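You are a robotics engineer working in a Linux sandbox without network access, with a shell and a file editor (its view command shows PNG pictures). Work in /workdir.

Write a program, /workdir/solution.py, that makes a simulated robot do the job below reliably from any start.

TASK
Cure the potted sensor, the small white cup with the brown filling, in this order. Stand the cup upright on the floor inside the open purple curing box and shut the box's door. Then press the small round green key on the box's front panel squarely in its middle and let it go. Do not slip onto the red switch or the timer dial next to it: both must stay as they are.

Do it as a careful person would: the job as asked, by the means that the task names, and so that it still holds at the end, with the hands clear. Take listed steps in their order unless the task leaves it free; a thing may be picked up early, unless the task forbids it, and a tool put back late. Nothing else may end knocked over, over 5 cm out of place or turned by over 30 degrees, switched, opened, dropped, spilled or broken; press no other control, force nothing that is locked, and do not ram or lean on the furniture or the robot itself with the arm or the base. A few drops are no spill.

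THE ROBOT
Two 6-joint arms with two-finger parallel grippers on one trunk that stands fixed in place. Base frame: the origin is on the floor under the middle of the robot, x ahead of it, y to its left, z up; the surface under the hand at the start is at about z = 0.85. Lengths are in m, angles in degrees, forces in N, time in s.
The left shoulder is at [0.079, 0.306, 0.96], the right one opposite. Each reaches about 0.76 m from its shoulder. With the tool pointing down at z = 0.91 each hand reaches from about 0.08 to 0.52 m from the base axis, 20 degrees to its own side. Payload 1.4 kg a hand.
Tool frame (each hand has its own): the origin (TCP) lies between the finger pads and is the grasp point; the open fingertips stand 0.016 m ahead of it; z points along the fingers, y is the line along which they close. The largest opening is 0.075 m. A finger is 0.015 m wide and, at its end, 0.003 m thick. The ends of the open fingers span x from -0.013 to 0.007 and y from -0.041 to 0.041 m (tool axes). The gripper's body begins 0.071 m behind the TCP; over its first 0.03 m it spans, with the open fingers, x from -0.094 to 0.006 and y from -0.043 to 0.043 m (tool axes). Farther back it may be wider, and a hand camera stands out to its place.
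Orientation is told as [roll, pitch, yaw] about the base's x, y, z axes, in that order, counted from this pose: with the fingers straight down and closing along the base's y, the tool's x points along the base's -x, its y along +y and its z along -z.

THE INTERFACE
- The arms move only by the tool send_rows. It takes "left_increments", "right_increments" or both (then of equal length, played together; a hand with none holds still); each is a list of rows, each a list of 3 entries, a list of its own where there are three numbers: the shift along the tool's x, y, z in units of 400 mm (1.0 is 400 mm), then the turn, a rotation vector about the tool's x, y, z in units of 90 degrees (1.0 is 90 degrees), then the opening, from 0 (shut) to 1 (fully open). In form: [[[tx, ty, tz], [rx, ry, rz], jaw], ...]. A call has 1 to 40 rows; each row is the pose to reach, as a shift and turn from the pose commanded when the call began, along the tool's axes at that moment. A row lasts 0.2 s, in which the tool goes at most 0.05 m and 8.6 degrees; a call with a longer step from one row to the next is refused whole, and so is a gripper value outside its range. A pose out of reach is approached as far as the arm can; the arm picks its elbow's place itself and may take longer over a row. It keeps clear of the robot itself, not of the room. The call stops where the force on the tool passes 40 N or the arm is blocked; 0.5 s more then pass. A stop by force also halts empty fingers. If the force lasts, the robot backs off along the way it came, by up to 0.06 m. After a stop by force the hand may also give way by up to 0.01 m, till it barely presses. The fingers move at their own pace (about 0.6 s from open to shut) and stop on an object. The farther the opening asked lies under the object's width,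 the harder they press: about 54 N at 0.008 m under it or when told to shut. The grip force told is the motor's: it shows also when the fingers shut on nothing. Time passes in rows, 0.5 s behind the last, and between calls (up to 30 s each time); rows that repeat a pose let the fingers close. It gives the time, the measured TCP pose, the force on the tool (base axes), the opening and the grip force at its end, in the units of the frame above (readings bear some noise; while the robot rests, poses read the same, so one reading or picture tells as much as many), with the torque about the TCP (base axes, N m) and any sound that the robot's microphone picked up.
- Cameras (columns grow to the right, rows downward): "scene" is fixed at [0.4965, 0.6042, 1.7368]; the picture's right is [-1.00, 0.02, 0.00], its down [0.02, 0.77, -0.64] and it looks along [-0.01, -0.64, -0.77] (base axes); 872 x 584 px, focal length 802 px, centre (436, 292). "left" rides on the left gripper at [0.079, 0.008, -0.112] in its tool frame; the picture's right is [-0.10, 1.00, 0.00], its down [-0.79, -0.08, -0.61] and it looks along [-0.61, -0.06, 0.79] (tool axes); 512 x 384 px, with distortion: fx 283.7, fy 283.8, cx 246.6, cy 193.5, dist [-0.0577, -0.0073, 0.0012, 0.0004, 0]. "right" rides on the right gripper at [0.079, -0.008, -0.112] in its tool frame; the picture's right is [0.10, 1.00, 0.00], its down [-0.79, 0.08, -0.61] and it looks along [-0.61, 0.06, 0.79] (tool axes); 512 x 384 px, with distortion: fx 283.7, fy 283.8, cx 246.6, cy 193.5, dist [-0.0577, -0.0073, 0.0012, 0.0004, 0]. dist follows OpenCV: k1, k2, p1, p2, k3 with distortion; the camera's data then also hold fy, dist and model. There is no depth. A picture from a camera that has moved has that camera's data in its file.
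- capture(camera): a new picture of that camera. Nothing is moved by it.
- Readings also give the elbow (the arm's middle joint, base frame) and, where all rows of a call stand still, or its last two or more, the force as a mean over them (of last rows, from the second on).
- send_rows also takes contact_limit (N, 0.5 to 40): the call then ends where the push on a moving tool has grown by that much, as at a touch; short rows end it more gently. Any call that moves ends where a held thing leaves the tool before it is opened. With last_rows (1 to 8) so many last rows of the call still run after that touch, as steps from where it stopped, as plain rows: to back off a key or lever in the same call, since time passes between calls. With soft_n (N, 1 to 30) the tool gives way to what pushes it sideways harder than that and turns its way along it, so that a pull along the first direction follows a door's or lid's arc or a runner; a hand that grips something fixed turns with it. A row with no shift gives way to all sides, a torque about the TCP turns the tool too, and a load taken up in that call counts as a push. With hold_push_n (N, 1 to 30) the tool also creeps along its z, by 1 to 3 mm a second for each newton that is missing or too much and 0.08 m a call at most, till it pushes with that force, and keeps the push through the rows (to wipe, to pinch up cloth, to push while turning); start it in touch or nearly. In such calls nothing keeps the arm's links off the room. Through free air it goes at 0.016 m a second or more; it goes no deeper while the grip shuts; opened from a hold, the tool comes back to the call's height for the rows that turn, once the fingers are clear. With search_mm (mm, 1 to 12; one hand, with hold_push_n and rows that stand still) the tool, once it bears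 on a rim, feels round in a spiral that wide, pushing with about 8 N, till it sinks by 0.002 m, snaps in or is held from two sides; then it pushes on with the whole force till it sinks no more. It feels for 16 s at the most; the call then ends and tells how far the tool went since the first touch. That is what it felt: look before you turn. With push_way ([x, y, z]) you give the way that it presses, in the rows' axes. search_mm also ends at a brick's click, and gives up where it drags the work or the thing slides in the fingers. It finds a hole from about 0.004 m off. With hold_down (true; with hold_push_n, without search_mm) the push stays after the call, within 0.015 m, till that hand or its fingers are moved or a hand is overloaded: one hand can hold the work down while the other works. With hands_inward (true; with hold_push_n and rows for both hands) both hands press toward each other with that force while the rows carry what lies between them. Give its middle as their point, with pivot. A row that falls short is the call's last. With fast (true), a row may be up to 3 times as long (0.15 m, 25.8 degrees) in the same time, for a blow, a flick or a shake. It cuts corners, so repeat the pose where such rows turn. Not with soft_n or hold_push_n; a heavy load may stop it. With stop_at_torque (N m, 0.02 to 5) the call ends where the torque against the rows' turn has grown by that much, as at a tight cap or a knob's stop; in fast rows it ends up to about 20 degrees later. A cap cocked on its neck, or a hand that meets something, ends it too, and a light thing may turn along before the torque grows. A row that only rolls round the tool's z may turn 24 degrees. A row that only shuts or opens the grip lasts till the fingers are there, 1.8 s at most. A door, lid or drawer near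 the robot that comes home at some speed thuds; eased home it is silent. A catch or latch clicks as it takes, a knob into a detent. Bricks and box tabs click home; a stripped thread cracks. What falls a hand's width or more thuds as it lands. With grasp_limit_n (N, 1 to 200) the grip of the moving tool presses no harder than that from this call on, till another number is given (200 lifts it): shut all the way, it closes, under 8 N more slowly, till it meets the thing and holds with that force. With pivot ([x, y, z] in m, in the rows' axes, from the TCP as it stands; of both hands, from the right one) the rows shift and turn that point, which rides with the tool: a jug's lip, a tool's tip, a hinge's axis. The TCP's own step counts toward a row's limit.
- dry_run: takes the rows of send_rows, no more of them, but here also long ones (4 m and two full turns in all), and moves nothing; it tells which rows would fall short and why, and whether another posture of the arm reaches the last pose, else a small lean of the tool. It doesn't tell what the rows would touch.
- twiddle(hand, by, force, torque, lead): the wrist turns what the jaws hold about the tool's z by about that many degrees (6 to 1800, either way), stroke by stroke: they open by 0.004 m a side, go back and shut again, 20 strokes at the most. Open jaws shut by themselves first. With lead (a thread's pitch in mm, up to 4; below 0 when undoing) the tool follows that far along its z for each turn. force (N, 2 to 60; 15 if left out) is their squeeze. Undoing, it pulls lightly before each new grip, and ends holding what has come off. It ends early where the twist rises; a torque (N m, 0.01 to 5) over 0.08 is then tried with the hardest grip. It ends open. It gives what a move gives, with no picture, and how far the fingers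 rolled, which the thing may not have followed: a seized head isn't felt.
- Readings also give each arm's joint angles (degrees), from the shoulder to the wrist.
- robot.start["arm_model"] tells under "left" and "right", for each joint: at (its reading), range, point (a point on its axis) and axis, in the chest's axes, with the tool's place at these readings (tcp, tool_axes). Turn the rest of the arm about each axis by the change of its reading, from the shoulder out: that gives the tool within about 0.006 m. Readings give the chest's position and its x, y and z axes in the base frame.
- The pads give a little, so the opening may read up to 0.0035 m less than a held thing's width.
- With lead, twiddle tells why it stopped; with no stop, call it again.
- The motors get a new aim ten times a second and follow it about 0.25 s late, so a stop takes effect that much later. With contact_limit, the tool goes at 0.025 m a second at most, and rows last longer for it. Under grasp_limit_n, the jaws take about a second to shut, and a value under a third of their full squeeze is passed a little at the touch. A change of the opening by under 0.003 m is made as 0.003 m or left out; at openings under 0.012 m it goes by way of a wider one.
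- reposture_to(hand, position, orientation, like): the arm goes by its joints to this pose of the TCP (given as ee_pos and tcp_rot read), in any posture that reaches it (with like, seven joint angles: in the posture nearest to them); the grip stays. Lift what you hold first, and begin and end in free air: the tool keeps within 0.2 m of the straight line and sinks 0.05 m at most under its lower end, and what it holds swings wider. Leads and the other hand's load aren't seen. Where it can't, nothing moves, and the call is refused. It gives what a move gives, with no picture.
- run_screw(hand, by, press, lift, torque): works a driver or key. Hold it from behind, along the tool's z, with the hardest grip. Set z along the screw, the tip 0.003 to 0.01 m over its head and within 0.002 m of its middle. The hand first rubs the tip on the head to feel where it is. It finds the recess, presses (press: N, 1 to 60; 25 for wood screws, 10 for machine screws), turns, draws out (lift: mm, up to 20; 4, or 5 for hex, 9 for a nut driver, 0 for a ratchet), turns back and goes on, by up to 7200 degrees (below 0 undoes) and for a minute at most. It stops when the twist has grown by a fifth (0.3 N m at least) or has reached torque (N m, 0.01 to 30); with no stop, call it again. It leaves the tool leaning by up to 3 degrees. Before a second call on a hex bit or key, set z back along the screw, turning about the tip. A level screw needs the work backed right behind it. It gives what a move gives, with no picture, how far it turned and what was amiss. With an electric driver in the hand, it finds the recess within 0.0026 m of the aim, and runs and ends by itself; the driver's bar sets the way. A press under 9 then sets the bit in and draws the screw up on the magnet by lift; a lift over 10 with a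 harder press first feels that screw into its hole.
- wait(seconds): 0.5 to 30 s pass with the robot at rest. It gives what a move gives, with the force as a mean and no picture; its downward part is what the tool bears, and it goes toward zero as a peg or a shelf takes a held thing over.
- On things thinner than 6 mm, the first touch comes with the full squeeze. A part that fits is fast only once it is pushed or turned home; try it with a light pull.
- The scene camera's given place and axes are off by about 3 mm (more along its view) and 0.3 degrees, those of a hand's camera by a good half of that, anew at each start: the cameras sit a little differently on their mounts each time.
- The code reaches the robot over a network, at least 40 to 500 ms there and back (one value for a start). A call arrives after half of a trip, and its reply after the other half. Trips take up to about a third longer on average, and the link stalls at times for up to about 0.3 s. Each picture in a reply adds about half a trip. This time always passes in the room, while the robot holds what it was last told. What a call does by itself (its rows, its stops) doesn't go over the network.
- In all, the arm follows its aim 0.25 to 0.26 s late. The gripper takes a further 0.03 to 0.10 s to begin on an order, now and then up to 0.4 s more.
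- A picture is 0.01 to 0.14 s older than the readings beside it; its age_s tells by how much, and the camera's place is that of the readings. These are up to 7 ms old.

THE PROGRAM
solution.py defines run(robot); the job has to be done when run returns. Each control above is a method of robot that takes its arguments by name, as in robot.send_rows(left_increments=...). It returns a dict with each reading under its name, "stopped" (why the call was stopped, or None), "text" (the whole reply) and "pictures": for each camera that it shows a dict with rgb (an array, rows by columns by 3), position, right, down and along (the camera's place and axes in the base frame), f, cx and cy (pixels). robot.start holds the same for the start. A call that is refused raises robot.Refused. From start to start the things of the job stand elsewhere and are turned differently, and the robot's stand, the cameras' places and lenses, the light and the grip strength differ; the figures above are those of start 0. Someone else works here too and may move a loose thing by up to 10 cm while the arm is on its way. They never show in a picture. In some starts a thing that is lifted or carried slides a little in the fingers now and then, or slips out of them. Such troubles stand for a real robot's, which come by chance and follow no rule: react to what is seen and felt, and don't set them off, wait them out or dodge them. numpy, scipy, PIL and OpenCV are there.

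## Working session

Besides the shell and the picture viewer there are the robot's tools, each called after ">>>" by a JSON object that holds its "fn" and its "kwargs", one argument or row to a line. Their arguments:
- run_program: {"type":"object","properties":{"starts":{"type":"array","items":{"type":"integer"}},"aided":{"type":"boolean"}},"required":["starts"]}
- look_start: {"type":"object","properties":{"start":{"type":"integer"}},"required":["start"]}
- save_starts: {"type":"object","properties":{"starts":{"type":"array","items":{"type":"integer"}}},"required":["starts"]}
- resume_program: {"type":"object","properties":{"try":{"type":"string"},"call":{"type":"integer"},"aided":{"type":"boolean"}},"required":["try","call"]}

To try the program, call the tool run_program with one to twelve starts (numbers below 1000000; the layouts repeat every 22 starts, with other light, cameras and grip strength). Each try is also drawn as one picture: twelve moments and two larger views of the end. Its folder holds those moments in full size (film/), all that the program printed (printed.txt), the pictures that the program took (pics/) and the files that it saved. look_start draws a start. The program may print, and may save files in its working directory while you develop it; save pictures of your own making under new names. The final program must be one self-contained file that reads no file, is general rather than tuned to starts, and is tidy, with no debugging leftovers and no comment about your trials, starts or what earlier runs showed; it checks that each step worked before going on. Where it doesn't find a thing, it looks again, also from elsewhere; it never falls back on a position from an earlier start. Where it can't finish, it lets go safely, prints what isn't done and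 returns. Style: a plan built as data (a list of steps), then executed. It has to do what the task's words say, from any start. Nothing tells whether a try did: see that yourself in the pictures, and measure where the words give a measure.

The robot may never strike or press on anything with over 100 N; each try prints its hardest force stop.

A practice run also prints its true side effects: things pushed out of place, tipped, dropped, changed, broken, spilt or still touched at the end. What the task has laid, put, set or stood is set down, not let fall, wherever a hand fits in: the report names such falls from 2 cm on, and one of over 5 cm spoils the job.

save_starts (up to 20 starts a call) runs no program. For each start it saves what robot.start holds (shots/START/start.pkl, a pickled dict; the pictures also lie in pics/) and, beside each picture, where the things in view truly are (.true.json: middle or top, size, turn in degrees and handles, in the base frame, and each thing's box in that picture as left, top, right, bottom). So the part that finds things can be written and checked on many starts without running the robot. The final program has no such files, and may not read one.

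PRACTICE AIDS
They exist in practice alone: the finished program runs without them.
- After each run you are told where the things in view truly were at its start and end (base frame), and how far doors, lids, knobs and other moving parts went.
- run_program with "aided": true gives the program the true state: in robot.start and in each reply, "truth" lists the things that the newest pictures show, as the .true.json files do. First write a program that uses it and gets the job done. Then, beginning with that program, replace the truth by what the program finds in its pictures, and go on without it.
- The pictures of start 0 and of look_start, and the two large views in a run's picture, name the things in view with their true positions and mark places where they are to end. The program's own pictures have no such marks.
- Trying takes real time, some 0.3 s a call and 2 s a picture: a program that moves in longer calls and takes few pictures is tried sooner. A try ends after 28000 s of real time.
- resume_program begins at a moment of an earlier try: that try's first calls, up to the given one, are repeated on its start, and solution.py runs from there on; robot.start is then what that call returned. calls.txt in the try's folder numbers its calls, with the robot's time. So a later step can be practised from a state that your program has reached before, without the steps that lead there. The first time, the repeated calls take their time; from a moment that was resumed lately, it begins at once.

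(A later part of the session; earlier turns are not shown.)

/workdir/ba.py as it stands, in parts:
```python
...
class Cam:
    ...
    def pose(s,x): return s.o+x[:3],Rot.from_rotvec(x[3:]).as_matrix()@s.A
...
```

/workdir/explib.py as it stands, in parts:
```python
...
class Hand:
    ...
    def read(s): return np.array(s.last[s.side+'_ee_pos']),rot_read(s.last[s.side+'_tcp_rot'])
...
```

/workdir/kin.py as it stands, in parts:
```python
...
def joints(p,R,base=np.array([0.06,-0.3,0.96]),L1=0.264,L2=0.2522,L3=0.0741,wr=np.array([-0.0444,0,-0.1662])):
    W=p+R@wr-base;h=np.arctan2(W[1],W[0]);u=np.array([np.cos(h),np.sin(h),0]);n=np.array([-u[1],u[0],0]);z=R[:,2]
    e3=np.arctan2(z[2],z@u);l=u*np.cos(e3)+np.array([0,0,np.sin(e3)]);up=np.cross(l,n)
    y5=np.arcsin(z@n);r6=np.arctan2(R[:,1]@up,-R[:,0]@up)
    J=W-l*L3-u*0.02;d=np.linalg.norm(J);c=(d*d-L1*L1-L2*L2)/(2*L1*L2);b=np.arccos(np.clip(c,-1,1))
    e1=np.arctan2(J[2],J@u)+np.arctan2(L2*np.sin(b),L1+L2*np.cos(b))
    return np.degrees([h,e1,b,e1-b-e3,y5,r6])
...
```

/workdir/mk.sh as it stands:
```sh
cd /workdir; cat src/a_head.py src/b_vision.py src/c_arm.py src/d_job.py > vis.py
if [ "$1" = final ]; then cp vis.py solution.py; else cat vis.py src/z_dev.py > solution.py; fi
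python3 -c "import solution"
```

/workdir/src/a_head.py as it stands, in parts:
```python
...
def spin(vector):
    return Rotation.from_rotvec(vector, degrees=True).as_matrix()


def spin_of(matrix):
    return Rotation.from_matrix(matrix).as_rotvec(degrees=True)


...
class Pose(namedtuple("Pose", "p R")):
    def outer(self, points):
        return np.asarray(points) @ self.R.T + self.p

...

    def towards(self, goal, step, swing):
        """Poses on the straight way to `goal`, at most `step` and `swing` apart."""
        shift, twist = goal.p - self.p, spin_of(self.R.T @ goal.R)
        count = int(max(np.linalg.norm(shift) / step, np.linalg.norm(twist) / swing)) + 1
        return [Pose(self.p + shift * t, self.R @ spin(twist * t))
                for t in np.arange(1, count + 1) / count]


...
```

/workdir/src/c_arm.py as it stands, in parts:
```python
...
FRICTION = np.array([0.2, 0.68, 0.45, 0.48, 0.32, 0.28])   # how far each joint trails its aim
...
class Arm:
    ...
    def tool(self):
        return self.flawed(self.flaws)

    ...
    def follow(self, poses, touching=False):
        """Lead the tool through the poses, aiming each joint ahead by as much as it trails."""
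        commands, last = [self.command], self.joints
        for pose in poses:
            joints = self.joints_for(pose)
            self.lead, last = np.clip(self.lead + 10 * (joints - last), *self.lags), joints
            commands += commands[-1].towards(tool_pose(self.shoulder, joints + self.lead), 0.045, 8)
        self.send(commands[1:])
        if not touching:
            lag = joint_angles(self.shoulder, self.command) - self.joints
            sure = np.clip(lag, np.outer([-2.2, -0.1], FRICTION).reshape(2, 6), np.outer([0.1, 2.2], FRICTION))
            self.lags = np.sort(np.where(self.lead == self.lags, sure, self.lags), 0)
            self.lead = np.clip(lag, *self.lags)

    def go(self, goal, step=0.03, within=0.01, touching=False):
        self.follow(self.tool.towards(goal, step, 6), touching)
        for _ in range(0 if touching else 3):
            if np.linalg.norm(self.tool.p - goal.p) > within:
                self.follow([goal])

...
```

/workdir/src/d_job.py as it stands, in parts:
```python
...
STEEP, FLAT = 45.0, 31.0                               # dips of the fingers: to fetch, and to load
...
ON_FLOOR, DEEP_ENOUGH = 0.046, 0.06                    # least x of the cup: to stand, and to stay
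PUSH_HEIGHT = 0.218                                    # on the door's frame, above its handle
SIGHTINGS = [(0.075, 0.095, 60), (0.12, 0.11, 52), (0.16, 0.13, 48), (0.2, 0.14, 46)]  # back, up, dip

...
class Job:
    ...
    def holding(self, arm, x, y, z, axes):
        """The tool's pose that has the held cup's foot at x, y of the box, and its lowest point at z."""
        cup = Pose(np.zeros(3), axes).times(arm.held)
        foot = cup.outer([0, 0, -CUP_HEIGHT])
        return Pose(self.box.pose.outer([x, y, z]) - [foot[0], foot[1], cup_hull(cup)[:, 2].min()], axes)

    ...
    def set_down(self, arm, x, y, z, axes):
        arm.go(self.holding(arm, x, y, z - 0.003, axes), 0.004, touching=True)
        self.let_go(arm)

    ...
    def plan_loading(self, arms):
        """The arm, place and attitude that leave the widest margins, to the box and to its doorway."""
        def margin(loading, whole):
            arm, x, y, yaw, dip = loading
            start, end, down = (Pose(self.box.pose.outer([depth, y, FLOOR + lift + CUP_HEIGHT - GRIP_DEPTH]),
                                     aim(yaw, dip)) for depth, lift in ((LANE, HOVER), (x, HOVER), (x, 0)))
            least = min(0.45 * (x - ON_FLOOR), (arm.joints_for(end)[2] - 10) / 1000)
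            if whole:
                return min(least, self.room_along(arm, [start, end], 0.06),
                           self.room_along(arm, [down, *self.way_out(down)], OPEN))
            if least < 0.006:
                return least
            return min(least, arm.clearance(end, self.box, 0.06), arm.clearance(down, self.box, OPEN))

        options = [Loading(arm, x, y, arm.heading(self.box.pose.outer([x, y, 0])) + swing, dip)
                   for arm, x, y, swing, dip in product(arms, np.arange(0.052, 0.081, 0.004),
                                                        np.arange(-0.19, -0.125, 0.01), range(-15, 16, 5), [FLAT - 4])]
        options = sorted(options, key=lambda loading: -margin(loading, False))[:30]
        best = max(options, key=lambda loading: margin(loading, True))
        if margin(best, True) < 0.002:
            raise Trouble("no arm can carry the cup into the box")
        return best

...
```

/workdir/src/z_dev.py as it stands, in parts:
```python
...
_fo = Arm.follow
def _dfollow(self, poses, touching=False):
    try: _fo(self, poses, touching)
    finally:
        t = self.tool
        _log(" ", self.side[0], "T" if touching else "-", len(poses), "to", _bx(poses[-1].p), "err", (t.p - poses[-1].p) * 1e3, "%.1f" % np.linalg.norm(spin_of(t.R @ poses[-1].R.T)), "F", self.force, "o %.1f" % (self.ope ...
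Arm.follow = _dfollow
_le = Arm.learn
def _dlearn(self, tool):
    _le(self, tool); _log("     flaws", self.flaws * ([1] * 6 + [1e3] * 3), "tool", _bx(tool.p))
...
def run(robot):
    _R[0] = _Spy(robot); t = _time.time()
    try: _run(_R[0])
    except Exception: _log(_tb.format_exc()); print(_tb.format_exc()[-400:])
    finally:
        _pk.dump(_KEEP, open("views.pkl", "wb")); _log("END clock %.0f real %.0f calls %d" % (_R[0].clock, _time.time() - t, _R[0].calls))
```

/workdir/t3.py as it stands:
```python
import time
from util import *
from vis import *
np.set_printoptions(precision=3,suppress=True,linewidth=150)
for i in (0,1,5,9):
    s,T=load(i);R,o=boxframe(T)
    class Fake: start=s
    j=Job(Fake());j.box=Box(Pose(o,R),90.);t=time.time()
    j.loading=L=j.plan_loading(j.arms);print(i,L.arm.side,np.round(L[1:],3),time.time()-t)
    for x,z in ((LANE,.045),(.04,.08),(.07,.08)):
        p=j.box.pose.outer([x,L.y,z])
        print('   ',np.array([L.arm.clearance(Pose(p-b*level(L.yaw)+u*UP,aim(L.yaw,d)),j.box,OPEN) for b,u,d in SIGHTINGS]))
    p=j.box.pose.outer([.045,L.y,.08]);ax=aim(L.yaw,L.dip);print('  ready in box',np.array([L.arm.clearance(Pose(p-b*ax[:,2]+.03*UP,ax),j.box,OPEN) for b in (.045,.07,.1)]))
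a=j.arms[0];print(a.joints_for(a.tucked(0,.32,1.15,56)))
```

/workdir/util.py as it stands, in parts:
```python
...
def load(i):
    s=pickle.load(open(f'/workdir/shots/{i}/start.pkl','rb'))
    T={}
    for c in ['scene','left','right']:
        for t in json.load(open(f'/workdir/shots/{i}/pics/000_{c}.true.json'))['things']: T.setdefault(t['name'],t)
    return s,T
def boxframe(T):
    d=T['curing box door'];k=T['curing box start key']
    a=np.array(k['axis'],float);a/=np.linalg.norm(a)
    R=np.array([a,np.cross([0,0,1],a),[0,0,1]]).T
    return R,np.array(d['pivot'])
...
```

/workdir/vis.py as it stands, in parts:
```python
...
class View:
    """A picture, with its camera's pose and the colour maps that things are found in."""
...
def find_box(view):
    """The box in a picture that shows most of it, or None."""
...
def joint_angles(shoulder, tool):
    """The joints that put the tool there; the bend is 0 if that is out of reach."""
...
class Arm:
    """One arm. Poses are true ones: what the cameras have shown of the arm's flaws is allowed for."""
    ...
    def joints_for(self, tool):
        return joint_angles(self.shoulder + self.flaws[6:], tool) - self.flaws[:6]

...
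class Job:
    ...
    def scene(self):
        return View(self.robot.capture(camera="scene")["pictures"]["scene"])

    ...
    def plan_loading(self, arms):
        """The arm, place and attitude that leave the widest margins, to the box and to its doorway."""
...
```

```bash
cd /workdir; cat runs/010_start7/log.txt | cut -c1-150 | tail -22; echo; awk '/^load_cup/{p=1} p' runs/010_start3/log.txt | cut -c1-165 | head -75
```

```text
     TRUE cup [-167.  -484.    45.5] tilt 0 door 90.0
  fit 5 scene Box 842 0.78 p [632.8 157.9 861.2] yaw -0.2 door 89.3
survey t=26
     TRUE cup [-167.  -484.    45.5] tilt 0 door 90.0
  fit 6 scene Box 827 0.75 p [633.6 158.2 858.4] yaw -0.2 door 90.0
  fit 6 scene Box 828 0.75 p [633.6 158.2 858.4] yaw -0.2 door 90.0
  fit 6 scene Box 760 0.69 p [634.6 161.4 855.5] yaw -0.2 door 91.1
     TRUE cup [-167.  -484.    45.5] tilt 0 door 90.0
  fit 7 scene Box 834 0.76 p [633.5 158.4 858.5] yaw -0.2 door 89.9
  fit 7 scene Box 834 0.76 p [633.5 158.4 858.5] yaw -0.2 door 89.9
  fit 7 scene Box 753 0.68 p [634.6 161.6 855.4] yaw -0.2 door 91.0
plan_loading t=26
TROUBLE no arm can carry the cup into the box
recover t=26
measure_door t=26
     TRUE cup [-167.  -484.    45.5] tilt 0 door 90.0
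  fit 8 scene Box 846 0.79 p [632.6 157.7 861.4] yaw -0.2 door 89.1
recover t=26
measure_door t=26
     TRUE cup [-167.  -484.    45.5] tilt 0 door 90.0
  fit 9 scene Box 847 0.79 p [632.7 157.7 861.4] yaw -0.2 door 89.2
END clock 26 real 56 calls 17

load_cup t=67
plan_loading t=67
   -> right [0.056, -0.17, 9.488, 27.0]
grasp t=67
  r - 3 to [-120.8 -172.8  104.9] err [4.  0.8 2.3] 0.8 F [6.5 4.1 1.9] o 75.2 bend 61 
  r - 1 to [-120.8 -172.8  104.9] err [-2.4 -1.6 -1.7] 0.4 F [-2.9 -2.9 -2.1] o 75.2 bend 63 
  r - 1 to [-120.8 -172.8  104.9] err [-2.1 -2.5 -1.8] 0.6 F [-8.9 -6.4 -2.1] o 75.2 bend 62 
  r - 1 to [-120.8 -172.8  104.9] err [1.3 0.9 0.4] 0.4 F [-6.4 -4.5 -1.7] o 75.2 bend 61 
     TRUE cup [ -86.  -168.    45.5] tilt 0 door 90.0
  fit 14  Box 312 0.92 shift [-1.3 -1.7 -1.3] rot [-0.5 -0.   0.2] door 90.3 doubt [0.4 0.4 0.3 0.1 0.1 0.1 0.3]
     flaws [  1.1   1.    0.3  -3.5  -0.8   0.4 -14.9   2.2  -3.1] tool [-120.8 -173.6  104. ]
  fit 14  Cup 105 0.99 at [ -86.1 -167.2   45.1] moved [ 0.1 -0.   0.2] lean 0.6 doubt [0.8 0.3 0.5 0.5 0.5]
  r - 7 to [ -86.1 -167.2   38.1] err [-0.6  0.3  2.5] 0.4 F [-0.2  0.4  2. ] o 75.2 bend 79 
  r - 4 to [ -91.  -169.8   88. ] err [ -1.9  -3.6 -13.2] 2.1 F [ 3.   2.2 -2.6] o 58.4 bend 81 
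  r - 1 to [ -91.  -169.8   88. ] err [-0.7  0.8  2.1] 0.4 F [ 4.6  2.7 -2.2] o 58.4 bend 81 
watch_cup t=80
     TRUE cup [ -88.  -173.    94.5] tilt 4 door 90.0
  fit 15  Box 304 0.82 shift [-0.9 -3.1  0.4] rot [-0.4 -0.1  0.1] door 90.7 doubt [0.3 0.3 0.2 0.1 0.1 0.1 0.4]
     flaws [  1.    1.1   0.4  -3.4  -0.8   0.  -16.    0.5  -3.1] tool [ -92.7 -172.1   90.4]
  fit 15  Cup 34 1.00 at [ -91.5 -172.8   94.3] moved [ 1.  -0.4 -0.6] lean 3.8 doubt [1.6 0.6 0.6 0.9 1.7]
   held [-3.9 -1.  -0.8] lean 3.8
  r - 4 to [ -23.8 -169.5   88.5] err [-0.7  0.5 -4.2] 0.8 F [-8.1 -3.9 -2.5] o 58.4 bend 59 
  r - 1 to [ -23.8 -169.5   88.5] err [-0.3 -0.6 -3. ] 0.5 F [ 5.3  3.4 -2.2] o 58.4 bend 59 
  r - 1 to [ -23.8 -169.5   88.5] err [-1.4  0.5 -0.6] 0.3 F [ 4.3  3.  -1.5] o 58.4 bend 60 
watch_cup t=84
     TRUE cup [ -22.  -171.    90.5] tilt 3 door 90.0
  fit 16  Box 264 0.87 shift [-0.3 -1.8 -1.7] rot [-0.   0.   0.5] door 89.8 doubt [0.3 0.3 0.2 0.1 0.1 0.2 0.4]
     flaws [  0.8   1.    0.5  -3.7  -0.3  -0.3 -16.7  -1.4  -3.6] tool [ -25.5 -170.8   86.3]
  fit 16  Cup 34 1.00 at [ -24.4 -171.3   90.4] moved [-0.1  0.3  0.3] lean 3.4 doubt [1.6 0.6 0.6 0.9 1.8]
   held [-4.2 -0.7 -1. ] lean 3.4
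  r - 7 to [  50.8 -169.9   89. ] err [-1.9 -1.7 -8.1] 1.5 F [-10.7  -5.1  -2.9] o 58.4 bend 23 
  r - 1 to [  50.8 -169.9   89. ] err [-1.2  0.3 -3.6] 0.7 F [-8.8 -4.8 -2.2] o 58.4 bend 23 
  r - 1 to [  50.8 -169.9   89. ] err [-0.6 -1.3 -2.1] 0.4 F [ 3.6  2.5 -1. ] o 58.4 bend 24 
watch_cup t=88
     TRUE cup [  51.  -174.    88.5] tilt 5 door 90.0
  fit 17  Box 19 0.70 shift [-1.4 -0.1 -3.1] rot [-0.5  0.1  0.2] door 90.0 doubt [1.9 2.8 1.  0.5 0.7 0.7 0.7]
  fit 17  Cup 32 0.94 at [  51.9 -171.7   90.3] moved [ 0.7  0.1 -0.8] lean 4.5 doubt [1.6 0.6 0.6 0.9 1.8]
   held [-3.8 -0.7 -0.1] lean 4.5
set_down t=88
  r T 3 to [  50.7 -170.1   75.5] err [-0.6  1.4 10.5] 0.7 F [11.7  5.7  0.3] o 58.4 bend 27 
let_go t=90
  r - 3 to [  18.5 -174.1  100. ] err [ 0.3 -0.7 -0.9] 0.2 F [ 4.7  2.2 -1.5] o 75.2 bend 45 
  r - 8 to [ -70.  -174.1  100. ] err [1.8 0.1 6.4] 0.8 F [ 5.7  2.9 -1. ] o 75.2 bend 76 
sight_cup t=96
  r - 5 to [-145.8 -201.3  220. ] err [ 0.3 -1.5  1.8] 0.4 F [-8.8 -5.4 -8.4] o 75.2 bend 39 
     TRUE cup [  54.  -172.    80.5] tilt 0 door 90.0
  fit 18  Box 380 0.86 shift [0.6 7.5 2.5] rot [ 0.2 -0.4 -0.6] door 91.1 doubt [0.5 0.5 0.3 0.1 0.1 0.1 0.4]
     flaws [  1.3   1.    0.3  -3.8  -1.1   0.5 -15.6   3.7  -2.4] tool [-144.9 -195.3  224.3]
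  fit 18  Cup 78 0.74 at [  53.  -171.8   80.5] moved [-2.2 -0.5  0.5] lean 0.7 doubt [2.8 0.6 1.7 1.  0.9]
nudge_cup t=98
  r - 7 to [ -31.5 -185.5   62.5] err [-0.7  3.3  7.2] 0.5 F [4.8 3.3 1.7] o 0.0 bend 69 
     TRUE cup [  54.  -172.    80.5] tilt 0 door 90.0
  fit 19  Box 230 0.92 shift [-1.8 -6.7 -1.4] rot [-0.4 -0.1  0.3] door 90.0 doubt [0.4 0.3 0.2 0.1 0.2 0.1 0.5]
     flaws [  1.    1.    0.6  -4.2  -0.7  -0.3 -18.5  -0.5  -3.1] tool [ -33.9 -188.9   68.4]
  r - 4 to [   5.1 -179.6   62.5] err [-1.7 -1.  -2.7] 0.2 F [-6.7 -3.3  0.4] o 0.0 bend 53 
  r - 1 to [   5.1 -179.6   62.5] err [-0.4 -1.1 -2.8] 0.5 F [-6.9 -3.  -0.9] o 0.0 bend 52 
  r - 1 to [   5.1 -179.6   62.5] err [1.3 3.7 3. ] 1.1 F [12.   5.7 -1.2] o 0.0 bend 52 
  r - 1 to [   5.1 -179.6   62.5] err [ 0.9 -0.3  0.3] 0.2 F [-4.9 -2.5 -1.2] o 0.0 bend 52 
  r T 10 to [  52.5 -171.9   62.5] err [0.3 0.7 6.9] 0.5 F [-0.5 -0.1  2.9] o 0.0 bend 21 
  r - 9 to [ -46.3 -187.9   62.5] err [ -6.5  -6.6 -11.5] 1.7 F [ 4.7  3.1 -2.4] o 0.0 bend 74 
  r - 1 to [ -46.3 -187.9   62.5] err [0.5 0.1 2.3] 0.2 F [-5.7 -3.5  2.2] o 0.0 bend 72 
sight_cup t=118
TROUBLE the right arm can't get there
recover t=120
measure_door t=120
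     TRUE cup [  97.  -161.    80.5] tilt 0 door 90.0
sight_cup t=120
search_cup t=120
     TRUE cup [  97.  -161.    80.5] tilt 0 door 90.0
  fit 21 scene Cup 78 0.74 at [  99.5 -162.    78.6] moved [ 0.  -0.3 -1.4] lean 0.0 doubt [3.8 3.7 4.7 0.3 0.3]
TROUBLE the right arm can't get there
recover t=120
measure_door t=120
     TRUE cup [  97.  -161.    80.5] tilt 0 door 90.0
sight_cup t=120
```

```bash
cd /workdir; ls runs/010_start7 runs/010_start7/pics | head -40; head -c 1200 runs/010_start3/calls.txt; cat > t8.py <<'E'
from util import *
from vis import *
import json,cv2,glob
np.set_printoptions(precision=3,suppress=True,linewidth=150)
s,T=load(7);R,o=boxframe(T)
class Fake: start=s
j=Job(Fake())
f=sorted(glob.glob('runs/010_start7/pics/*scene.png'))[-1];p=json.load(open(f[:-3]+'json'));p['rgb']=cv2.imread(f)[:,:,::-1]
j.box=find_box(View(p));print(j.box.pose.p,j.box.yaw,j.box.door,o)
try: print(j.plan_loading(j.arms))
except Trouble as e: print(e)
E
python3 t8.py
```

```text
runs/010_start7:
calls.txt
film
film.png
log.txt
o001.jpg
o002.jpg
pics
printed.txt
solution.py
views.pkl

runs/010_start7/pics:
000_left.json
000_left.png
000_right.json
000_right.png
000_scene.json
000_scene.png
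004_right.json
004_right.png
008_left.json
008_left.png
009_scene.json
009_scene.png
015_scene.json
015_scene.png
016_scene.json
016_scene.png
017_scene.json
017_scene.png
018_scene.json
018_scene.png
019_scene.json
019_scene.png
020_scene.json
020_scene.png
1 6.2 s send_rows
2 7.9 s send_rows
3 8.1 s capture
4 14.7 s send_rows
5 16.2 s send_rows
6 16.4 s capture
7 16.8 s capture
8 21.5 s send_rows
9 24.0 s send_rows
10 24.9 s reposture_to
11 25.8 s reposture_to
12 26.0 s capture
13 28.9 s capture
14 31.4 s send_rows
15 35.5 s send_rows
16 35.8 s capture
17 36.3 s capture
18 39.4 s send_rows
19 39.5 s capture
20 41.2 s send_rows
21 42.1 s send_rows
22 42.3 s capture
23 44.9 s send_rows
24 45.8 s send_rows
25 48.9 s send_rows
26 50.2 s send_rows
27 51.1 s send_rows
28 51.3 s capture
29 53.5 s send_rows
30 53.7 s capture
31 57.3 s send_rows
32 58.2 s send_rows
33 58.4 s capture
34 60.8 s send_rows
35 63.0 s send_rows
36 64.3 s send_rows
37 65.4 s send_rows
38 66.7 s send_rows
39 66.9 s capture
40 68.8 s send_rows
41 69.8 s send_rows
42 70.7 s send_rows
43 71.6 s send_rows
44 71.8 s capture
45 74.2 s send_rows
46 77.3 s send_rows
47 78.8 s send_rows
48 79.8 s send_rows
49 80.0 s capture
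50 81.8 s send_rows
51 82.8 s send_rows
52 83.7 s send_rows
53 83.9 s capture
54 86.3 s send_rows
55 87.2 s send_rows
56 88.2 s send_rows
57 88.4 s capture
58 90.1 s send_rows
59 92.4 s send_rows
60 93.7 s send_rows
61 96.0 s send_rows
62 97.9 s send_rows
[0.638 0.17  0.85 ] -0.15799475178945332 91.03276067541384 [0.632 0.15  0.85 ]
no arm can carry the cup into the box
```

```bash
cd /workdir; python3 - <<'E'
p='/workdir/src/d_job.py'; s=open(p).read()
s=s.replace("SIGHTINGS = [(0.075, 0.095, 60), (0.12, 0.11, 52), (0.16, 0.13, 48), (0.2, 0.14, 46)]  # back, up, dip",
"""SIGHTINGS = [(0.075, 0.095, 60), (0.12, 0.11, 52), (0.16, 0.13, 48),   # back, up and dip from the cup
             (0.2, 0.14, 46), (0.25, 0.16, 46), (0.32, 0.17, 44)]""")
s=s.replace("least = min(0.45 * (x - ON_FLOOR), (arm.joints_for(end)[2] - 10) / 1000)","least = min(0.45 * (x - ON_FLOOR), (arm.joints_for(end)[2] - 10) / 1000, 0.002 * 2 ** ((dip - 18) / 3))")
s=s.replace('''range(-15, 16, 5), [FLAT - 4])]''','''range(-15, 16, 5), (27, 24, 21))]''')
open(p,'w').write(s)
p='/workdir/src/z_dev.py'; s=open(p).read()
s=s.replace('''_le = Arm.learn
''','''_MOVES = []
_se = Arm.send
def _dsend(self, commands, **o):
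    before = self.joints.copy(); c0 = joint_angles(self.shoulder, self.command)
    try: _se(self, commands, **o)
    finally: _MOVES.append(dict(side=self.side, before=before, after=self.joints.copy(), cmds=np.array([c0] + [joint_angles(self.shoulder, c) for c in commands]), held=bool(self.held), lead=self.lead.copy(), lags=self.lags.copy(), step=self.in_step, touch=_TOUCH[0]))
Arm.send = _dsend
_TOUCH = [False]
_le = Arm.learn
''')
s=s.replace("    try: _fo(self, poses, touching)\n","    _TOUCH[0] = touching\n    try: _fo(self, poses, touching)\n")
s=s.replace('''_pk.dump(_KEEP, open("views.pkl", "wb"));''','''_pk.dump(_KEEP, open("views.pkl", "wb")); _pk.dump(_MOVES, open("moves.pkl", "wb"));''')
open(p,'w').write(s)
E
sh mk.sh; python3 t8.py; python3 t3.py | head -16
```

```text
[0.638 0.17  0.85 ] -0.15799475178945332 91.03276067541384 [0.632 0.15  0.85 ]
Loading(arm=<vis.Arm object at 0x7f64fe403e00>, x=np.float64(0.06399999999999999), y=np.float64(-0.15999999999999998), yaw=np.float64(15.796388542546456), dip=24)
0 left [ 0.076 -0.17  -3.739 27.   ] 1.1168456077575684
    [0.078 0.078 0.078 0.078 0.078 0.078]
    [-1.     0.069  0.078  0.078  0.078  0.078]
    [-1.    -1.     0.078  0.078  0.078  0.078]
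  ready in box [0.018 0.039 0.056]
1 right [ 0.068 -0.15  20.107 27.   ] 1.0435194969177246
    [0.078 0.078 0.078 0.078 0.078 0.078]
    [-1.    -1.     0.078  0.078  0.078  0.078]
    [-1.    -1.     0.049  0.078  0.078  0.078]
  ready in box [0.002 0.019 0.03 ]
5 right [ 0.072 -0.15  15.505 27.   ] 1.406609058380127
    [0.078 0.078 0.078 0.078 0.078 0.078]
    [-1.    -1.     0.078  0.078  0.078  0.078]
    [-1.    -1.     0.058  0.078  0.078  0.078]
  ready in box [0.005 0.024 0.038]
9 right [  0.068  -0.15  -25.872  27.   ] 1.4167876243591309
```

>>> {"fn": "run_program", "kwargs": {
  "starts": [3,7,11,16],
  "aided": true
}}

```text
start 3: the program ran to its end; ended at 157 s after 91 calls; force stops 0; side effects: none; picture: runs/011_start3/film.png
truly, at the start (base frame, m): potted sensor cup middle [0.615, -0.335, 0.873], turned 120.0 degrees; curing box floor top [0.76, 0.018, 0.885], turned -90.0 degrees; curing box door middle [0.504, 0.143, 0.976], turned to 90.0 degrees (shut 0.0, open 110.0); curing box start key middle [0.63, -0.177, 0.912], slid to -0.0 (shut 0.0, open 0.003); curing box power switch middle [0.628, -0.13, 0.912], turned to 7.0 degrees (shut -7.0, open 7.0); curing box timer dial middle [0.619, -0.155, 0.978], turned to 20.0 degrees (shut -70.0, open 70.0); loaded board middle [0.48, 0.27, 0.851], turned -90.0 degrees; lacquered board middle [0.47, -0.2, 0.856], turned -90.0 degrees; reflow oven start key middle [0.568, 0.43, 1.03], slid to -0.0 (shut 0.0, open 0.003); reflow oven profile dial middle [0.557, 0.51, 1.015], turned to -70.0 degrees (shut -70.0, open 70.0); reflow oven drawer middle [0.621, 0.56, 0.909], slid to 0.0 (shut 0.0, open 0.23); vacuum chamber lid middle [0.718, -0.57, 0.97], turned to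 -0.0 degrees (shut 0.0, open 100.0)
truly, at the end (base frame, m): curing box door middle [0.639, 0.022, 0.976], turned to 0.0 degrees (shut 0.0, open 110.0); curing box start key middle [0.63, -0.177, 0.912], slid to -0.0 (shut 0.0, open 0.003); curing box power switch middle [0.628, -0.13, 0.912], turned to 7.0 degrees (shut -7.0, open 7.0); curing box timer dial middle [0.619, -0.155, 0.978], turned to 20.0 degrees (shut -70.0, open 70.0); reflow oven profile dial middle [0.557, 0.51, 1.015], turned to -70.0 degrees (shut -70.0, open 70.0); reflow oven start key middle [0.568, 0.43, 1.03], slid to -0.0 (shut 0.0, open 0.003); loaded board middle [0.48, 0.27, 0.851], turned -90.0 degrees; lacquered board middle [0.47, -0.2, 0.856], turned -90.0 degrees
truly, parts that move: curing box door turns from 0 (shut) to 110 (open) degrees: 90 at the start, -0 to 90 on the way, 0 at the end; curing box start key slides from 0 (shut) to 3 (open) mm: -0 at the start, -0 to 3 on the way, -0 at the end; curing box power switch turns from -7 (shut) to 7 (open) degrees: 7 at the start, 7 to 7 on the way, 7 at the end; curing box timer dial turns from -70 (shut) to 70 (open) degrees: 20 at the start, 20 to 20 on the way, 20 at the end; reflow oven start key slides from 0 (shut) to 3 (open) mm: -0 at the start, -0 to -0 on the way, -0 at the end; reflow oven profile dial turns from -70 (shut) to 70 (open) degrees: -70 at the start, -70 to -70 on the way, -70 at the end; reflow oven drawer slides from 0 (shut) to 230 (open) mm: 0 at the start, 0 to 0 on the way, 0 at the end; vacuum chamber lid turns from 0 (shut) to 100 (open) degrees: -0 at the start, -0 to -0 on the way, -0 at the end
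The cup is in the shut box, and the start key was pressed.

start 7: the program ran to its end; ended at 160 s after 87 calls; force stops 0; side effects: none; picture: runs/011_start7/film.png
truly, at the start (base frame, m): potted sensor cup middle [0.465, -0.334, 0.873], turned 134.0 degrees; curing box door middle [0.504, 0.143, 0.976], turned to 90.0 degrees (shut 0.0, open 110.0); curing box start key middle [0.63, -0.177, 0.912], slid to -0.0 (shut 0.0, open 0.003); curing box power switch middle [0.628, -0.13, 0.912], turned to 7.0 degrees (shut -7.0, open 7.0); curing box timer dial middle [0.619, -0.155, 0.978], turned to 20.0 degrees (shut -70.0, open 70.0); loaded board middle [0.48, 0.27, 0.851], turned -90.0 degrees; reflow oven profile dial middle [0.557, 0.51, 1.015], turned to -70.0 degrees (shut -70.0, open 70.0); vacuum chamber pump switch middle [0.586, -0.725, 0.91], turned to -7.0 degrees (shut -7.0, open 7.0); reflow oven drawer middle [0.621, 0.56, 0.909], slid to 0.0 (shut 0.0, open 0.23); lacquered board middle [0.47, -0.2, 0.856], turned -90.0 degrees; power boards drawer middle [0.638, -0.68, 0.665], slid to 0.0 (shut 0.0, open 0.425); vacuum chamber lid middle [0.718, -0.57, 0.97], turned to -0.0 degrees (shut 0.0, open 100.0)
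truly, at the end (base frame, m): curing box door middle [0.639, 0.022, 0.976], turned to 0.0 degrees (shut 0.0, open 110.0); curing box start key middle [0.63, -0.177, 0.912], slid to -0.0 (shut 0.0, open 0.003); curing box power switch middle [0.628, -0.13, 0.912], turned to 7.0 degrees (shut -7.0, open 7.0); curing box timer dial middle [0.619, -0.155, 0.978], turned to 20.0 degrees (shut -70.0, open 70.0); reflow oven profile dial middle [0.557, 0.51, 1.015], turned to -70.0 degrees (shut -70.0, open 70.0); loaded board middle [0.48, 0.27, 0.851], turned -90.0 degrees; lacquered board middle [0.47, -0.2, 0.856], turned -90.0 degrees
truly, parts that move: curing box door turns from 0 (shut) to 110 (open) degrees: 90 at the start, 0 to 90 on the way, 0 at the end; curing box start key slides from 0 (shut) to 3 (open) mm: -0 at the start, -0 to 3 on the way, -0 at the end; curing box power switch turns from -7 (shut) to 7 (open) degrees: 7 at the start, 7 to 7 on the way, 7 at the end; curing box timer dial turns from -70 (shut) to 70 (open) degrees: 20 at the start, 20 to 20 on the way, 20 at the end; reflow oven profile dial turns from -70 (shut) to 70 (open) degrees: -70 at the start, -70 to -70 on the way, -70 at the end; vacuum chamber pump switch turns from -7 (shut) to 7 (open) degrees: -7 at the start, -7 to -7 on the way, -7 at the end; reflow oven drawer slides from 0 (shut) to 230 (open) mm: 0 at the start, 0 to 0 on the way, 0 at the end; power boards drawer slides from 0 (shut) to 425 (open) mm: 0 at the start, 0 to 0 on the way, 0 at the end
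The cup is in the shut box, and the start key was pressed.

start 11: the program ran to its end; ended at 145 s after 87 calls; force stops 0; side effects: none; picture: runs/011_start11/film.png
truly, at the start (base frame, m): potted sensor cup middle [0.609, -0.298, 0.873], turned -107.0 degrees; curing box floor top [0.76, 0.018, 0.885], turned -90.0 degrees; curing box door middle [0.504, 0.143, 0.976], turned to 90.0 degrees (shut 0.0, open 110.0); curing box start key middle [0.63, -0.177, 0.912], slid to -0.0 (shut 0.0, open 0.003); curing box power switch middle [0.628, -0.13, 0.912], turned to 7.0 degrees (shut -7.0, open 7.0); curing box timer dial middle [0.619, -0.155, 0.978], turned to 20.0 degrees (shut -70.0, open 70.0); loaded board middle [0.48, 0.27, 0.851], turned -90.0 degrees; lacquered board middle [0.47, -0.2, 0.856], turned -90.0 degrees; reflow oven start key middle [0.568, 0.43, 1.03], slid to -0.0 (shut 0.0, open 0.003); reflow oven profile dial middle [0.557, 0.51, 1.015], turned to -70.0 degrees (shut -70.0, open 70.0); reflow oven drawer middle [0.621, 0.56, 0.909], slid to 0.0 (shut 0.0, open 0.23)
truly, at the end (base frame, m): curing box door middle [0.639, 0.022, 0.976], turned to 0.0 degrees (shut 0.0, open 110.0); curing box start key middle [0.63, -0.177, 0.912], slid to -0.0 (shut 0.0, open 0.003); curing box power switch middle [0.628, -0.13, 0.912], turned to 7.0 degrees (shut -7.0, open 7.0); curing box timer dial middle [0.619, -0.155, 0.978], turned to 20.0 degrees (shut -70.0, open 70.0); reflow oven profile dial middle [0.557, 0.51, 1.015], turned to -70.0 degrees (shut -70.0, open 70.0); reflow oven start key middle [0.568, 0.43, 1.03], slid to -0.0 (shut 0.0, open 0.003); loaded board middle [0.48, 0.27, 0.851],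 turned -90.0 degrees; lacquered board middle [0.47, -0.2, 0.856], turned -90.0 degrees; reflow oven drawer middle [0.621, 0.56, 0.909], slid to 0.0 (shut 0.0, open 0.23); reflow oven power switch middle [0.566, 0.725, 1.03], turned to -7.0 degrees (shut -7.0, open 7.0)
truly, parts that move: curing box door turns from 0 (shut) to 110 (open) degrees: 90 at the start, -0 to 90 on the way, 0 at the end; curing box start key slides from 0 (shut) to 3 (open) mm: -0 at the start, -0 to 3 on the way, -0 at the end; curing box power switch turns from -7 (shut) to 7 (open) degrees: 7 at the start, 7 to 7 on the way, 7 at the end; curing box timer dial turns from -70 (shut) to 70 (open) degrees: 20 at the start, 20 to 20 on the way, 20 at the end; reflow oven start key slides from 0 (shut) to 3 (open) mm: -0 at the start, -0 to -0 on the way, -0 at the end; reflow oven profile dial turns from -70 (shut) to 70 (open) degrees: -70 at the start, -70 to -70 on the way, -70 at the end; reflow oven drawer slides from 0 (shut) to 230 (open) mm: 0 at the start, 0 to 0 on the way, 0 at the end; vacuum chamber lid turns from 0 (shut) to 100 (open) degrees: -0 at the start, -0 to -0 on the way, -0 at the end
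The cup is in the shut box, and the start key was pressed.

start 16: the program ran to its end; ended at 142 s after 92 calls; force stops 0; side effects: none; picture: runs/011_start16/film.png
truly, at the start (base frame, m): potted sensor cup middle [0.58, -0.243, 0.873], turned 70.0 degrees; curing box door middle [0.504, 0.143, 0.976], turned to 90.0 degrees (shut 0.0, open 110.0); curing box start key middle [0.63, -0.177, 0.912], slid to -0.0 (shut 0.0, open 0.003); curing box power switch middle [0.628, -0.13, 0.912], turned to 7.0 degrees (shut -7.0, open 7.0); curing box timer dial middle [0.619, -0.155, 0.978], turned to 20.0 degrees (shut -70.0, open 70.0); loaded board middle [0.48, 0.27, 0.851], turned -90.0 degrees; lacquered board middle [0.47, -0.2, 0.856], turned -90.0 degrees; reflow oven profile dial middle [0.557, 0.51, 1.015], turned to -70.0 degrees (shut -70.0, open 70.0); reflow oven drawer middle [0.621, 0.56, 0.909], slid to 0.0 (shut 0.0, open 0.23)
truly, at the end (base frame, m): curing box door middle [0.639, 0.022, 0.976], turned to 0.0 degrees (shut 0.0, open 110.0); curing box start key middle [0.63, -0.177, 0.912], slid to -0.0 (shut 0.0, open 0.003); curing box power switch middle [0.628, -0.13, 0.912], turned to 7.0 degrees (shut -7.0, open 7.0); curing box timer dial middle [0.619, -0.155, 0.978], turned to 20.0 degrees (shut -70.0, open 70.0); reflow oven profile dial middle [0.557, 0.51, 1.015], turned to -70.0 degrees (shut -70.0, open 70.0); loaded board middle [0.48, 0.27, 0.851], turned -90.0 degrees; lacquered board middle [0.47, -0.2, 0.856], turned -90.0 degrees; reflow oven drawer middle [0.621, 0.56, 0.909], slid to 0.0 (shut 0.0, open 0.23); reflow oven power switch middle [0.566, 0.725, 1.03], turned to -7.0 degrees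 (shut -7.0, open 7.0)
truly, parts that move: curing box door turns from 0 (shut) to 110 (open) degrees: 90 at the start, 0 to 90 on the way, 0 at the end; curing box start key slides from 0 (shut) to 3 (open) mm: -0 at the start, -0 to 3 on the way, -0 at the end; curing box power switch turns from -7 (shut) to 7 (open) degrees: 7 at the start, 7 to 7 on the way, 7 at the end; curing box timer dial turns from -70 (shut) to 70 (open) degrees: 20 at the start, 20 to 20 on the way, 20 at the end; reflow oven profile dial turns from -70 (shut) to 70 (open) degrees: -70 at the start, -70 to -70 on the way, -70 at the end; reflow oven drawer slides from 0 (shut) to 230 (open) mm: 0 at the start, 0 to 0 on the way, 0 at the end; vacuum chamber lid turns from 0 (shut) to 100 (open) degrees: -0 at the start, -0 to -0 on the way, -0 at the end; reflow oven start key slides from 0 (shut) to 3 (open) mm: -0 at the start, -0 to -0 on the way, -0 at the end
Trouble: the cup is not in front of the hand
The cup is in the shut box, and the start key was pressed.
```

```bash
cd /workdir; cat > t9.py <<'E'
import pickle,sys,numpy as np
from vis import *
np.set_printoptions(precision=2,suppress=True,linewidth=170)
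M=[m for m in pickle.load(open(sys.argv[1]+'/moves.pkl','rb')) if m['side']=='right' and m['step']]
for m in M[int(sys.argv[2]):int(sys.argv[3])]:
    c=m['cmds'];lag=c[-1]-m['after'];mv=m['after']-m['before']
    print('H' if m['held'] else '-','T' if m['touch'] else '-','%2d'%(len(c)-1),'q',np.round(m['after'][1:4]),'moved',np.round(mv[1:4],1),'last',np.round((c[-1]-c[-2])[1:4],1),'lag',lag[1:4],'lead',m['lead'][1:4])
E
python3 t9.py runs/011_start3 0 48
```

```text
- -  6 q [115.  96.  81.] moved [0. 0. 0.] last [0. 0. 0.] lag [-0.  0. -0.] lead [0. 0. 0.]
- - 17 q [76. 85. 33.] moved [-39.4 -10.4 -48.4] last [-4.8 -4.3 -1.5] lag [-0.86 -0.98 -0.32] lead [-0.37 -0.45 -0.16]
- - 10 q [54. 43. 75.] moved [-22.2 -41.9  42.5] last [-4.8 -8.1  5.5] lag [-0.08  0.82 -0.79] lead [-0.86 -0.98  0.59]
- -  3 q [58. 67. 42.] moved [  4.7  23.1 -33.4] last [  0.7   6.6 -10.9] lag [ 0.67  0.32 -0.24] lead [ 0.35  0.2  -0.32]
- -  7 q [48. 64. 34.] moved [-10.6  -2.4  -8.2] last [-1.8 -0.8 -1. ] lag [-0.91 -0.83 -0.44] lead [-0.08  0.05 -0.24]
- -  1 q [47. 63. 33.] moved [-0.9 -1.1 -0.1] last [-0.8 -0.9 -0.2] lag [-0.86 -0.59 -0.59] lead [-0.91 -0.83 -0.44]
H -  6 q [47. 63. 33.] moved [-0.  -0.1 -0.3] last [0. 0. 0.] lag [-0.85 -0.52 -0.33] lead [-0.86 -0.59 -0.59]
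H -  3 q [47. 59. 39.] moved [ 0.4 -4.2  5.9] last [ 0.4 -1.4  1.9] lag [ 1.62 -0.29 -0.35] lead [ 0.67 -0.59 -0.05]
H -  1 q [49. 59. 39.] moved [ 1.3  0.3 -0.2] last [ 0.8  0.9 -0.5] lag [ 1.18  0.34 -0.67] lead [ 1.5   0.32 -0.59]
H -  5 q [65. 83. 32.] moved [16.1 23.6 -7.1] last [ 2.9  4.  -1. ] lag [ 1.35  0.94 -1.3 ] lead [ 1.18  0.34 -0.67]
H - 13 q [47. 57. 41.] moved [-17.8 -25.6   9.1] last [-2.4 -3.9  1.5] lag [-0.85 -1.16 -0.08] lead [-0.86 -0.29 -0.05]
H -  1 q [47. 56. 41.] moved [-0.2 -0.8  0.2] last [ 0.2 -0.7 -0.3] lag [-0.49 -1.02 -0.55] lead [-0.69 -0.99 -0.36]
H T  7 q [46. 61. 33.] moved [-0.7  5.1 -7.7] last [-0.2  0.7 -0.9] lag [-0.92  0.88  0.  ] lead [-0.85  0.94 -1.06]
- T  6 q [46. 62. 33.] moved [-0.   1.1 -0.4] last [0. 0. 0.] lag [-0.91 -0.21  0.37] lead [-0.85  0.94 -1.06]
- -  3 q [53. 69. 33.] moved [7.3 6.2 0.3] last [2.3 1.9 0.5] lag [1.09 0.85 0.64] lead [ 1.35  0.94 -0.05]
- -  3 q [58. 73. 35.] moved [5.2 4.5 2. ] last [1.5 1.1 0.7] lag [ 0.44 -0.16  0.67] lead [1.09 0.85 0.64]
- -  3 q [48. 34. 81.] moved [-10.1 -39.   45.2] last [ -5.9 -16.9  16.5] lag [-1.13 -1.39  1.07] lead [-0.85 -0.99  0.67]
- -  3 q [55. 59. 47.] moved [  6.5  25.3 -33.9] last [  1.3   7.2 -10.7] lag [ 0.93  0.69 -0.34] lead [ 0.44 -0.05 -1.06]
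- -  1 q [56. 61. 48.] moved [0.7 1.2 1.3] last [0.5 0.7 2.1] lag [0.76 0.18 0.48] lead [0.93 0.69 1.06]
- -  1 q [55. 61. 47.] moved [-0.1 -0.2 -1.2] last [-1.8 -1.7 -1.4] lag [-0.95 -1.35  0.27] lead [-0.9  -0.99 -0.34]
- -  7 q [51. 78. 11.] moved [ -4.9  17.3 -35.5] last [-1.3  1.7 -5.1] lag [-0.64  0.55 -0.72] lead [-1.13  0.18  0.05]
- -  1 q [51. 79. 10.] moved [ 0.1  0.7 -1.6] last [ 1.9  0.4 -0.8] lag [1.16 0.27 0.11] lead [ 0.76  0.55 -0.72]
- -  1 q [51. 78. 10.] moved [ 0.8 -0.3  0.6] last [ 0.4 -1.5  1.2] lag [ 0.8  -0.93  0.71] lead [ 1.16 -0.99  0.48]
- -  1 q [51. 78. 11.] moved [ 0.  -0.   0.4] last [-1.8  0.6  0.2] lag [-1.02 -0.29  0.57] lead [-0.64 -0.35  0.71]
H -  6 q [51. 78. 11.] moved [-0.3  0.1  0.1] last [0. 0. 0.] lag [-0.75 -0.38  0.5 ] lead [-1.02 -0.29  0.57]
H -  5 q [59. 85.  6.] moved [ 7.6  6.6 -4.6] last [ 1.5  1.  -1. ] lag [ 1.   -0.46 -0.66] lead [0.8  0.27 0.05]
H -  1 q [59. 84.  6.] moved [ 0.  -0.5 -0.5] last [ 0.2 -1.2 -0.7] lag [ 1.18 -1.17 -0.88] lead [ 1.   -0.93 -0.66]
H -  1 q [59. 84.  6.] moved [ 0.3 -0.5 -0.1] last [ 0.2 -0.1 -0.2] lag [ 1.08 -0.69 -1.02] lead [ 1.18 -0.99 -0.88]
H -  4 q [46. 64. 13.] moved [-13.4 -20.    7.8] last [-3.3 -5.4  2. ] lag [-0.09 -0.01 -0.95] lead [-1.02 -0.69  0.57]
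H -  1 q [46. 64. 12.] moved [ 0.5  0.6 -1.4] last [ 2.1  0.7 -1.6] lag [ 1.51  0.08 -1.15] lead [ 1.08 -0.01 -1.02]
H -  1 q [47. 64. 12.] moved [ 0.5 -0.  -0. ] last [ 0.4  0.1 -0. ] lag [ 1.39  0.18 -1.15] lead [ 1.5   0.08 -1.06]
H -  7 q [24. 24. 31.] moved [-22.3 -40.4  19.2] last [-5.  -9.7  4.6] lag [-0.8  -2.13 -0.29] lead [-0.09 -0.05 -0.05]
H -  1 q [24. 23. 30.] moved [-0.6 -1.4 -0.9] last [-0.7 -0.9 -1. ] lag [-0.9  -1.67 -0.37] lead [-0.8  -0.99 -1.06]
H T  4 q [25. 26. 28.] moved [ 0.8  3.2 -2.3] last [-0.1  0.7 -0.6] lag [-0.82 -0.19 -0.68] lead [-0.09  0.18 -0.37]
- T  6 q [24. 26. 28.] moved [-0.1 -0.1  0. ] last [0. 0. 0.] lag [-0.74 -0.13 -0.69] lead [-0.09  0.18 -0.37]
- -  3 q [37. 46. 20.] moved [12.  20.1 -7.8] last [ 3.4  5.2 -1.8] lag [ 1.01 -1.16  0.4 ] lead [ 1.39  0.18 -0.37]
- -  8 q [56. 78.  8.] moved [ 19.3  31.7 -11.9] last [ 2.   3.2 -1. ] lag [ 0.7   0.34 -0.64] lead [ 1.01 -0.05 -0.05]
- -  5 q [59. 37. 73.] moved [  2.7 -40.7  64.9] last [ -3.1 -13.2  14.5] lag [-1.23 -0.72  0.54] lead [-0.9  -0.99  0.05]
- - 17 q [110.  93.  85.] moved [51.6 55.8 11.6] last [-1.3 -0.6  0.2] lag [-0.3  -0.35  0.06] lead [-1.23 -0.72  0.54]
- -  6 q [110.  92.  85.] moved [-0.2 -0.2  0.2] last [0. 0. 0.] lag [-0.12 -0.1  -0.1 ] lead [-0.3  -0.35  0.06]
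- - 22 q [ 61. 118. -44.] moved [ -49.    25.6 -128.9] last [-3.8 -2.4 -2.6] lag [-0.47 -0.13 -0.77] lead [-0.3  -0.35 -0.64]
- -  3 q [ 48. 104. -43.] moved [-13.1 -13.9   1. ] last [-4.2 -4.9  0.8] lag [-0.26 -0.07  0.28] lead [-0.47 -0.13  0.06]
- -  3 q [ 46.  99. -40.] moved [-2.1 -5.   2.5] last [-0.7 -1.7  0.9] lag [-0.35 -0.11  0.48] lead [-0.26 -0.07  0.28]
- -  1 q [ 46.  99. -40.] moved [-0.1 -0.1 -0. ] last [-0.1 -0.   0.2] lag [-0.3  -0.07  0.69] lead [-0.35 -0.11  0.48]
- -  1 q [ 46.  99. -40.] moved [0.  0.1 0.6] last [0.5 0.4 0.2] lag [0.2  0.3  0.33] lead [0.19 0.32 0.69]
- -  1 q [ 46.  99. -40.] moved [-0.   0.  -0.2] last [ 0.1 -0.3 -1.5] lag [ 0.35 -0.02 -0.93] lead [ 0.32  0.02 -0.77]
- -  2 q [ 45.  96. -38.] moved [-0.9 -3.1  1.9] last [-0.7 -1.5  0.7] lag [-0.69  0.03 -0.17] lead [-0.3  -0.07  0.33]
- -  1 q [ 44.  96. -39.] moved [-0.5 -0.  -0.6] last [-0.4  0.4 -1.3] lag [-0.58  0.44 -0.86] lead [-0.69  0.34 -0.93]
```

```bash
cd /workdir; python3 - <<'E'
p='/workdir/src/c_arm.py'; s=open(p).read()
s=s.replace("np.outer([-2.2, -0.1], FRICTION).reshape(2, 6), np.outer([0.1, 2.2], FRICTION))","np.outer([-3.5, 0.0], FRICTION), np.outer([0.0, 3.5], FRICTION))")
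s=s.replace('''        self.follow(self.tool.towards(goal, step, 6), touching)
''','''        """Move straight to a pose, easing into it so that no joint overshoots, and correct what is left."""
        way = [self.tool] + self.tool.towards(goal, step, 6)
        self.follow(way[1:-1] + [way[-2].between(goal, share) for share in (0.55, 0.82, 0.94, 1.0)], touching)
''')
open(p,'w').write(s)
p='/workdir/src/a_head.py'; s=open(p).read()
s=s.replace('''    def towards(self, goal, step, swing):
        """Poses on the straight way to `goal`, at most `step` and `swing` apart."""
        shift, twist = goal.p - self.p, spin_of(self.R.T @ goal.R)
        count = int(max(np.linalg.norm(shift) / step, np.linalg.norm(twist) / swing)) + 1
        return [Pose(self.p + shift * t, self.R @ spin(twist * t))
                for t in np.arange(1, count + 1) / count]
''','''    def between(self, goal, share):
        return Pose(self.p + share * (goal.p - self.p), self.R @ spin(share * spin_of(self.R.T @ goal.R)))

    def towards(self, goal, step, swing):
        """Poses on the straight way to `goal`, at most `step` and `swing` apart."""
        shift, twist = goal.p - self.p, spin_of(self.R.T @ goal.R)
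        count = int(max(np.linalg.norm(shift) / step, np.linalg.norm(twist) / swing)) + 1
        return [self.between(goal, row / count) for row in range(1, count + 1)]
''')
open(p,'w').write(s)
p='/workdir/src/d_job.py'; s=open(p).read()
s=s.replace('''        arm.go(self.holding(arm, x, y, z - 0.003, axes), 0.004, touching=True)
''','''        arm.go(self.holding(arm, x, y, z + 0.004, axes), 0.006, within=0.003)
        arm.go(self.holding(arm, x, y, z - 0.003, axes), 0.004, touching=True)
''')
open(p,'w').write(s)
E
sh mk.sh
for d in runs/009_* runs/010_* runs/011_*; do echo $d $(grep -E "^   held" $d/log.txt | sed 's/   held//; s/lean//; s/  */ /g' | tr -d '\n'); done | cut -c6-175
```

```text
009_start0 [-6.2 -1.4 -4.9] 0.2 [-5.9 -1.7 -4.9] 0.6 [-6.4 -1.7 -5.2] 0.4 [-4.4 1.5 -5.6] 2.5 [-4.1 0.2 -5.7] 2.2 [-4. -0. -6.2] 3.2
009_start1 [-5.3 0.7 3.6] 8.7 [-4.8 1.3 0.9] 7.9 [-3.6 0.2 -3.2] 4.9 [-1.4 -1.1 -2.9] 3.7 [-0.9 -0.2 -3. ] 3.4 [-2. 0.3 -2.8] 7.4
009_start14 [-6. -0.4 -3.7] 2.7 [-4.9 -0.1 -6. ] 0.4 [-4.6 -0.6 -6.1] 1.3 [-3.7 0. -4.4] 2.8 [-3.9 0.2 -4.2] 3.3 [-4.1 -0.1 -4.1] 5.2
009_start15 [-0.1 1.3 6.2] 10.2 [ 0.8 -0.6 -0.7] 6.6 [ 2.1 -1. -7. ] 1.8 [ 0.2 -1.5 -5.4] 2.3 [-0.1 -1.6 -5.5] 3.0 [-0.1 -1.2 -5.3] 9.6
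009_start3 [-5.6 -0.3 -6.6] 1.8 [-8.4 -0.3 -6.9] 1.1 [-7.9 -0.2 -8.6] 0.8
009_start5 [-5.2 -0.7 -4.6] 1.2 [-5.5 -0.8 -6.6] 1.1 [-5.5 0.4 -7.7] 1.2 [-3.8 -1. -3.4] 3.6 [-3.5 -0.7 -3.6] 3.8 [-3.8 -0.8 -3.7] 7.4
010_start10 [-6.8 0.4 -5.1] 2.8 [-6.7 0.4 -5.4] 2.1 [-5.2 1.1 -7.9] 0.7 [-8. 0. -4.1] 3.2 [-8.2 0.2 -4.3] 3.3 [-8.3 0.1 -4.3] 3.3
010_start2 [-3.9 0.2 -4.2] 0.6 [-3.9 0.2 -4.2] 0.5 [-4.1 0.6 -4.8] 0.8 [-1.7 0.2 -4. ] 3.2 [-1.5 0.1 -4. ] 3.5 [-3.1 0.5 -3.6] 7.4
010_start3 [-6.8 -0.5 -4.3] 2.9 [-6.1 -1.6 -5. ] 1.7 [-6. -1.9 -7.4] 1.2 [-3.9 -1. -0.8] 3.8 [-4.2 -0.7 -1. ] 3.4 [-3.8 -0.7 -0.1] 4.5
010_start31 [-3.7 1.4 3.7] 8.7 [-2.5 -0. -3.4] 4.8 [-1.1 -0.4 -8.7] 1.2 [-3.1 -0.7 -3.7] 3.9 [-3.3 -0.6 -3.5] 4.2 [-3.1 -0.1 -3.3] 8.2
010_start4 [-2.7 2.3 2.6] 9.8 [-1.2 1.2 -3.5] 5.4 [-0.3 0.9 -8.2] 1.3 [-7.6 -0.1 -5.1] 3.1 [-7.4 -0. -4.9] 3.7 [-7.8 0. -5.1] 4.0
010_start7
011_start11 [-2.7 1.2 0.7] 7.5 [-2.4 0.1 -2.8] 6.2 [-1. 0.6 -9.1] 1.6 [-5.3 -0.5 -5.1] 5.8 [-5.3 -0.6 -5. ] 6.0 [-5. -0.2 -5.4] 6.4
011_start16 [-5.8 0.8 -8.6] 1.5 [-5.7 0.5 -8.1] 1.4 [-6.3 0.9 -7.7] 0.6 [-5.3 0.8 -6.3] 3.4 [-4.9 0.2 -6.6] 4.4 [-7.4 2.8 -1.7] 4.3
011_start3 [-6.5 0.2 2.5] 7.5 [-5.4 -0.5 -3.2] 4.0 [-4.3 -1.6 -8. ] 1.4 [-6. -1.1 -4.1] 9.5 [-6.9 -1.4 -1.5] 7.5 [-6.9 -1.1 -1.1] 7.2
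011_start7 [-8. -0.1 -6. ] 0.9 [-7.7 0.1 -6.8] 0.9 [-7.8 0.8 -7.4] 0.9 [-5.7 0.4 -4.5] 3.0 [-5.8 0.8 -4.9] 4.1 [-6.9 0.6 -4.8] 4.2
```

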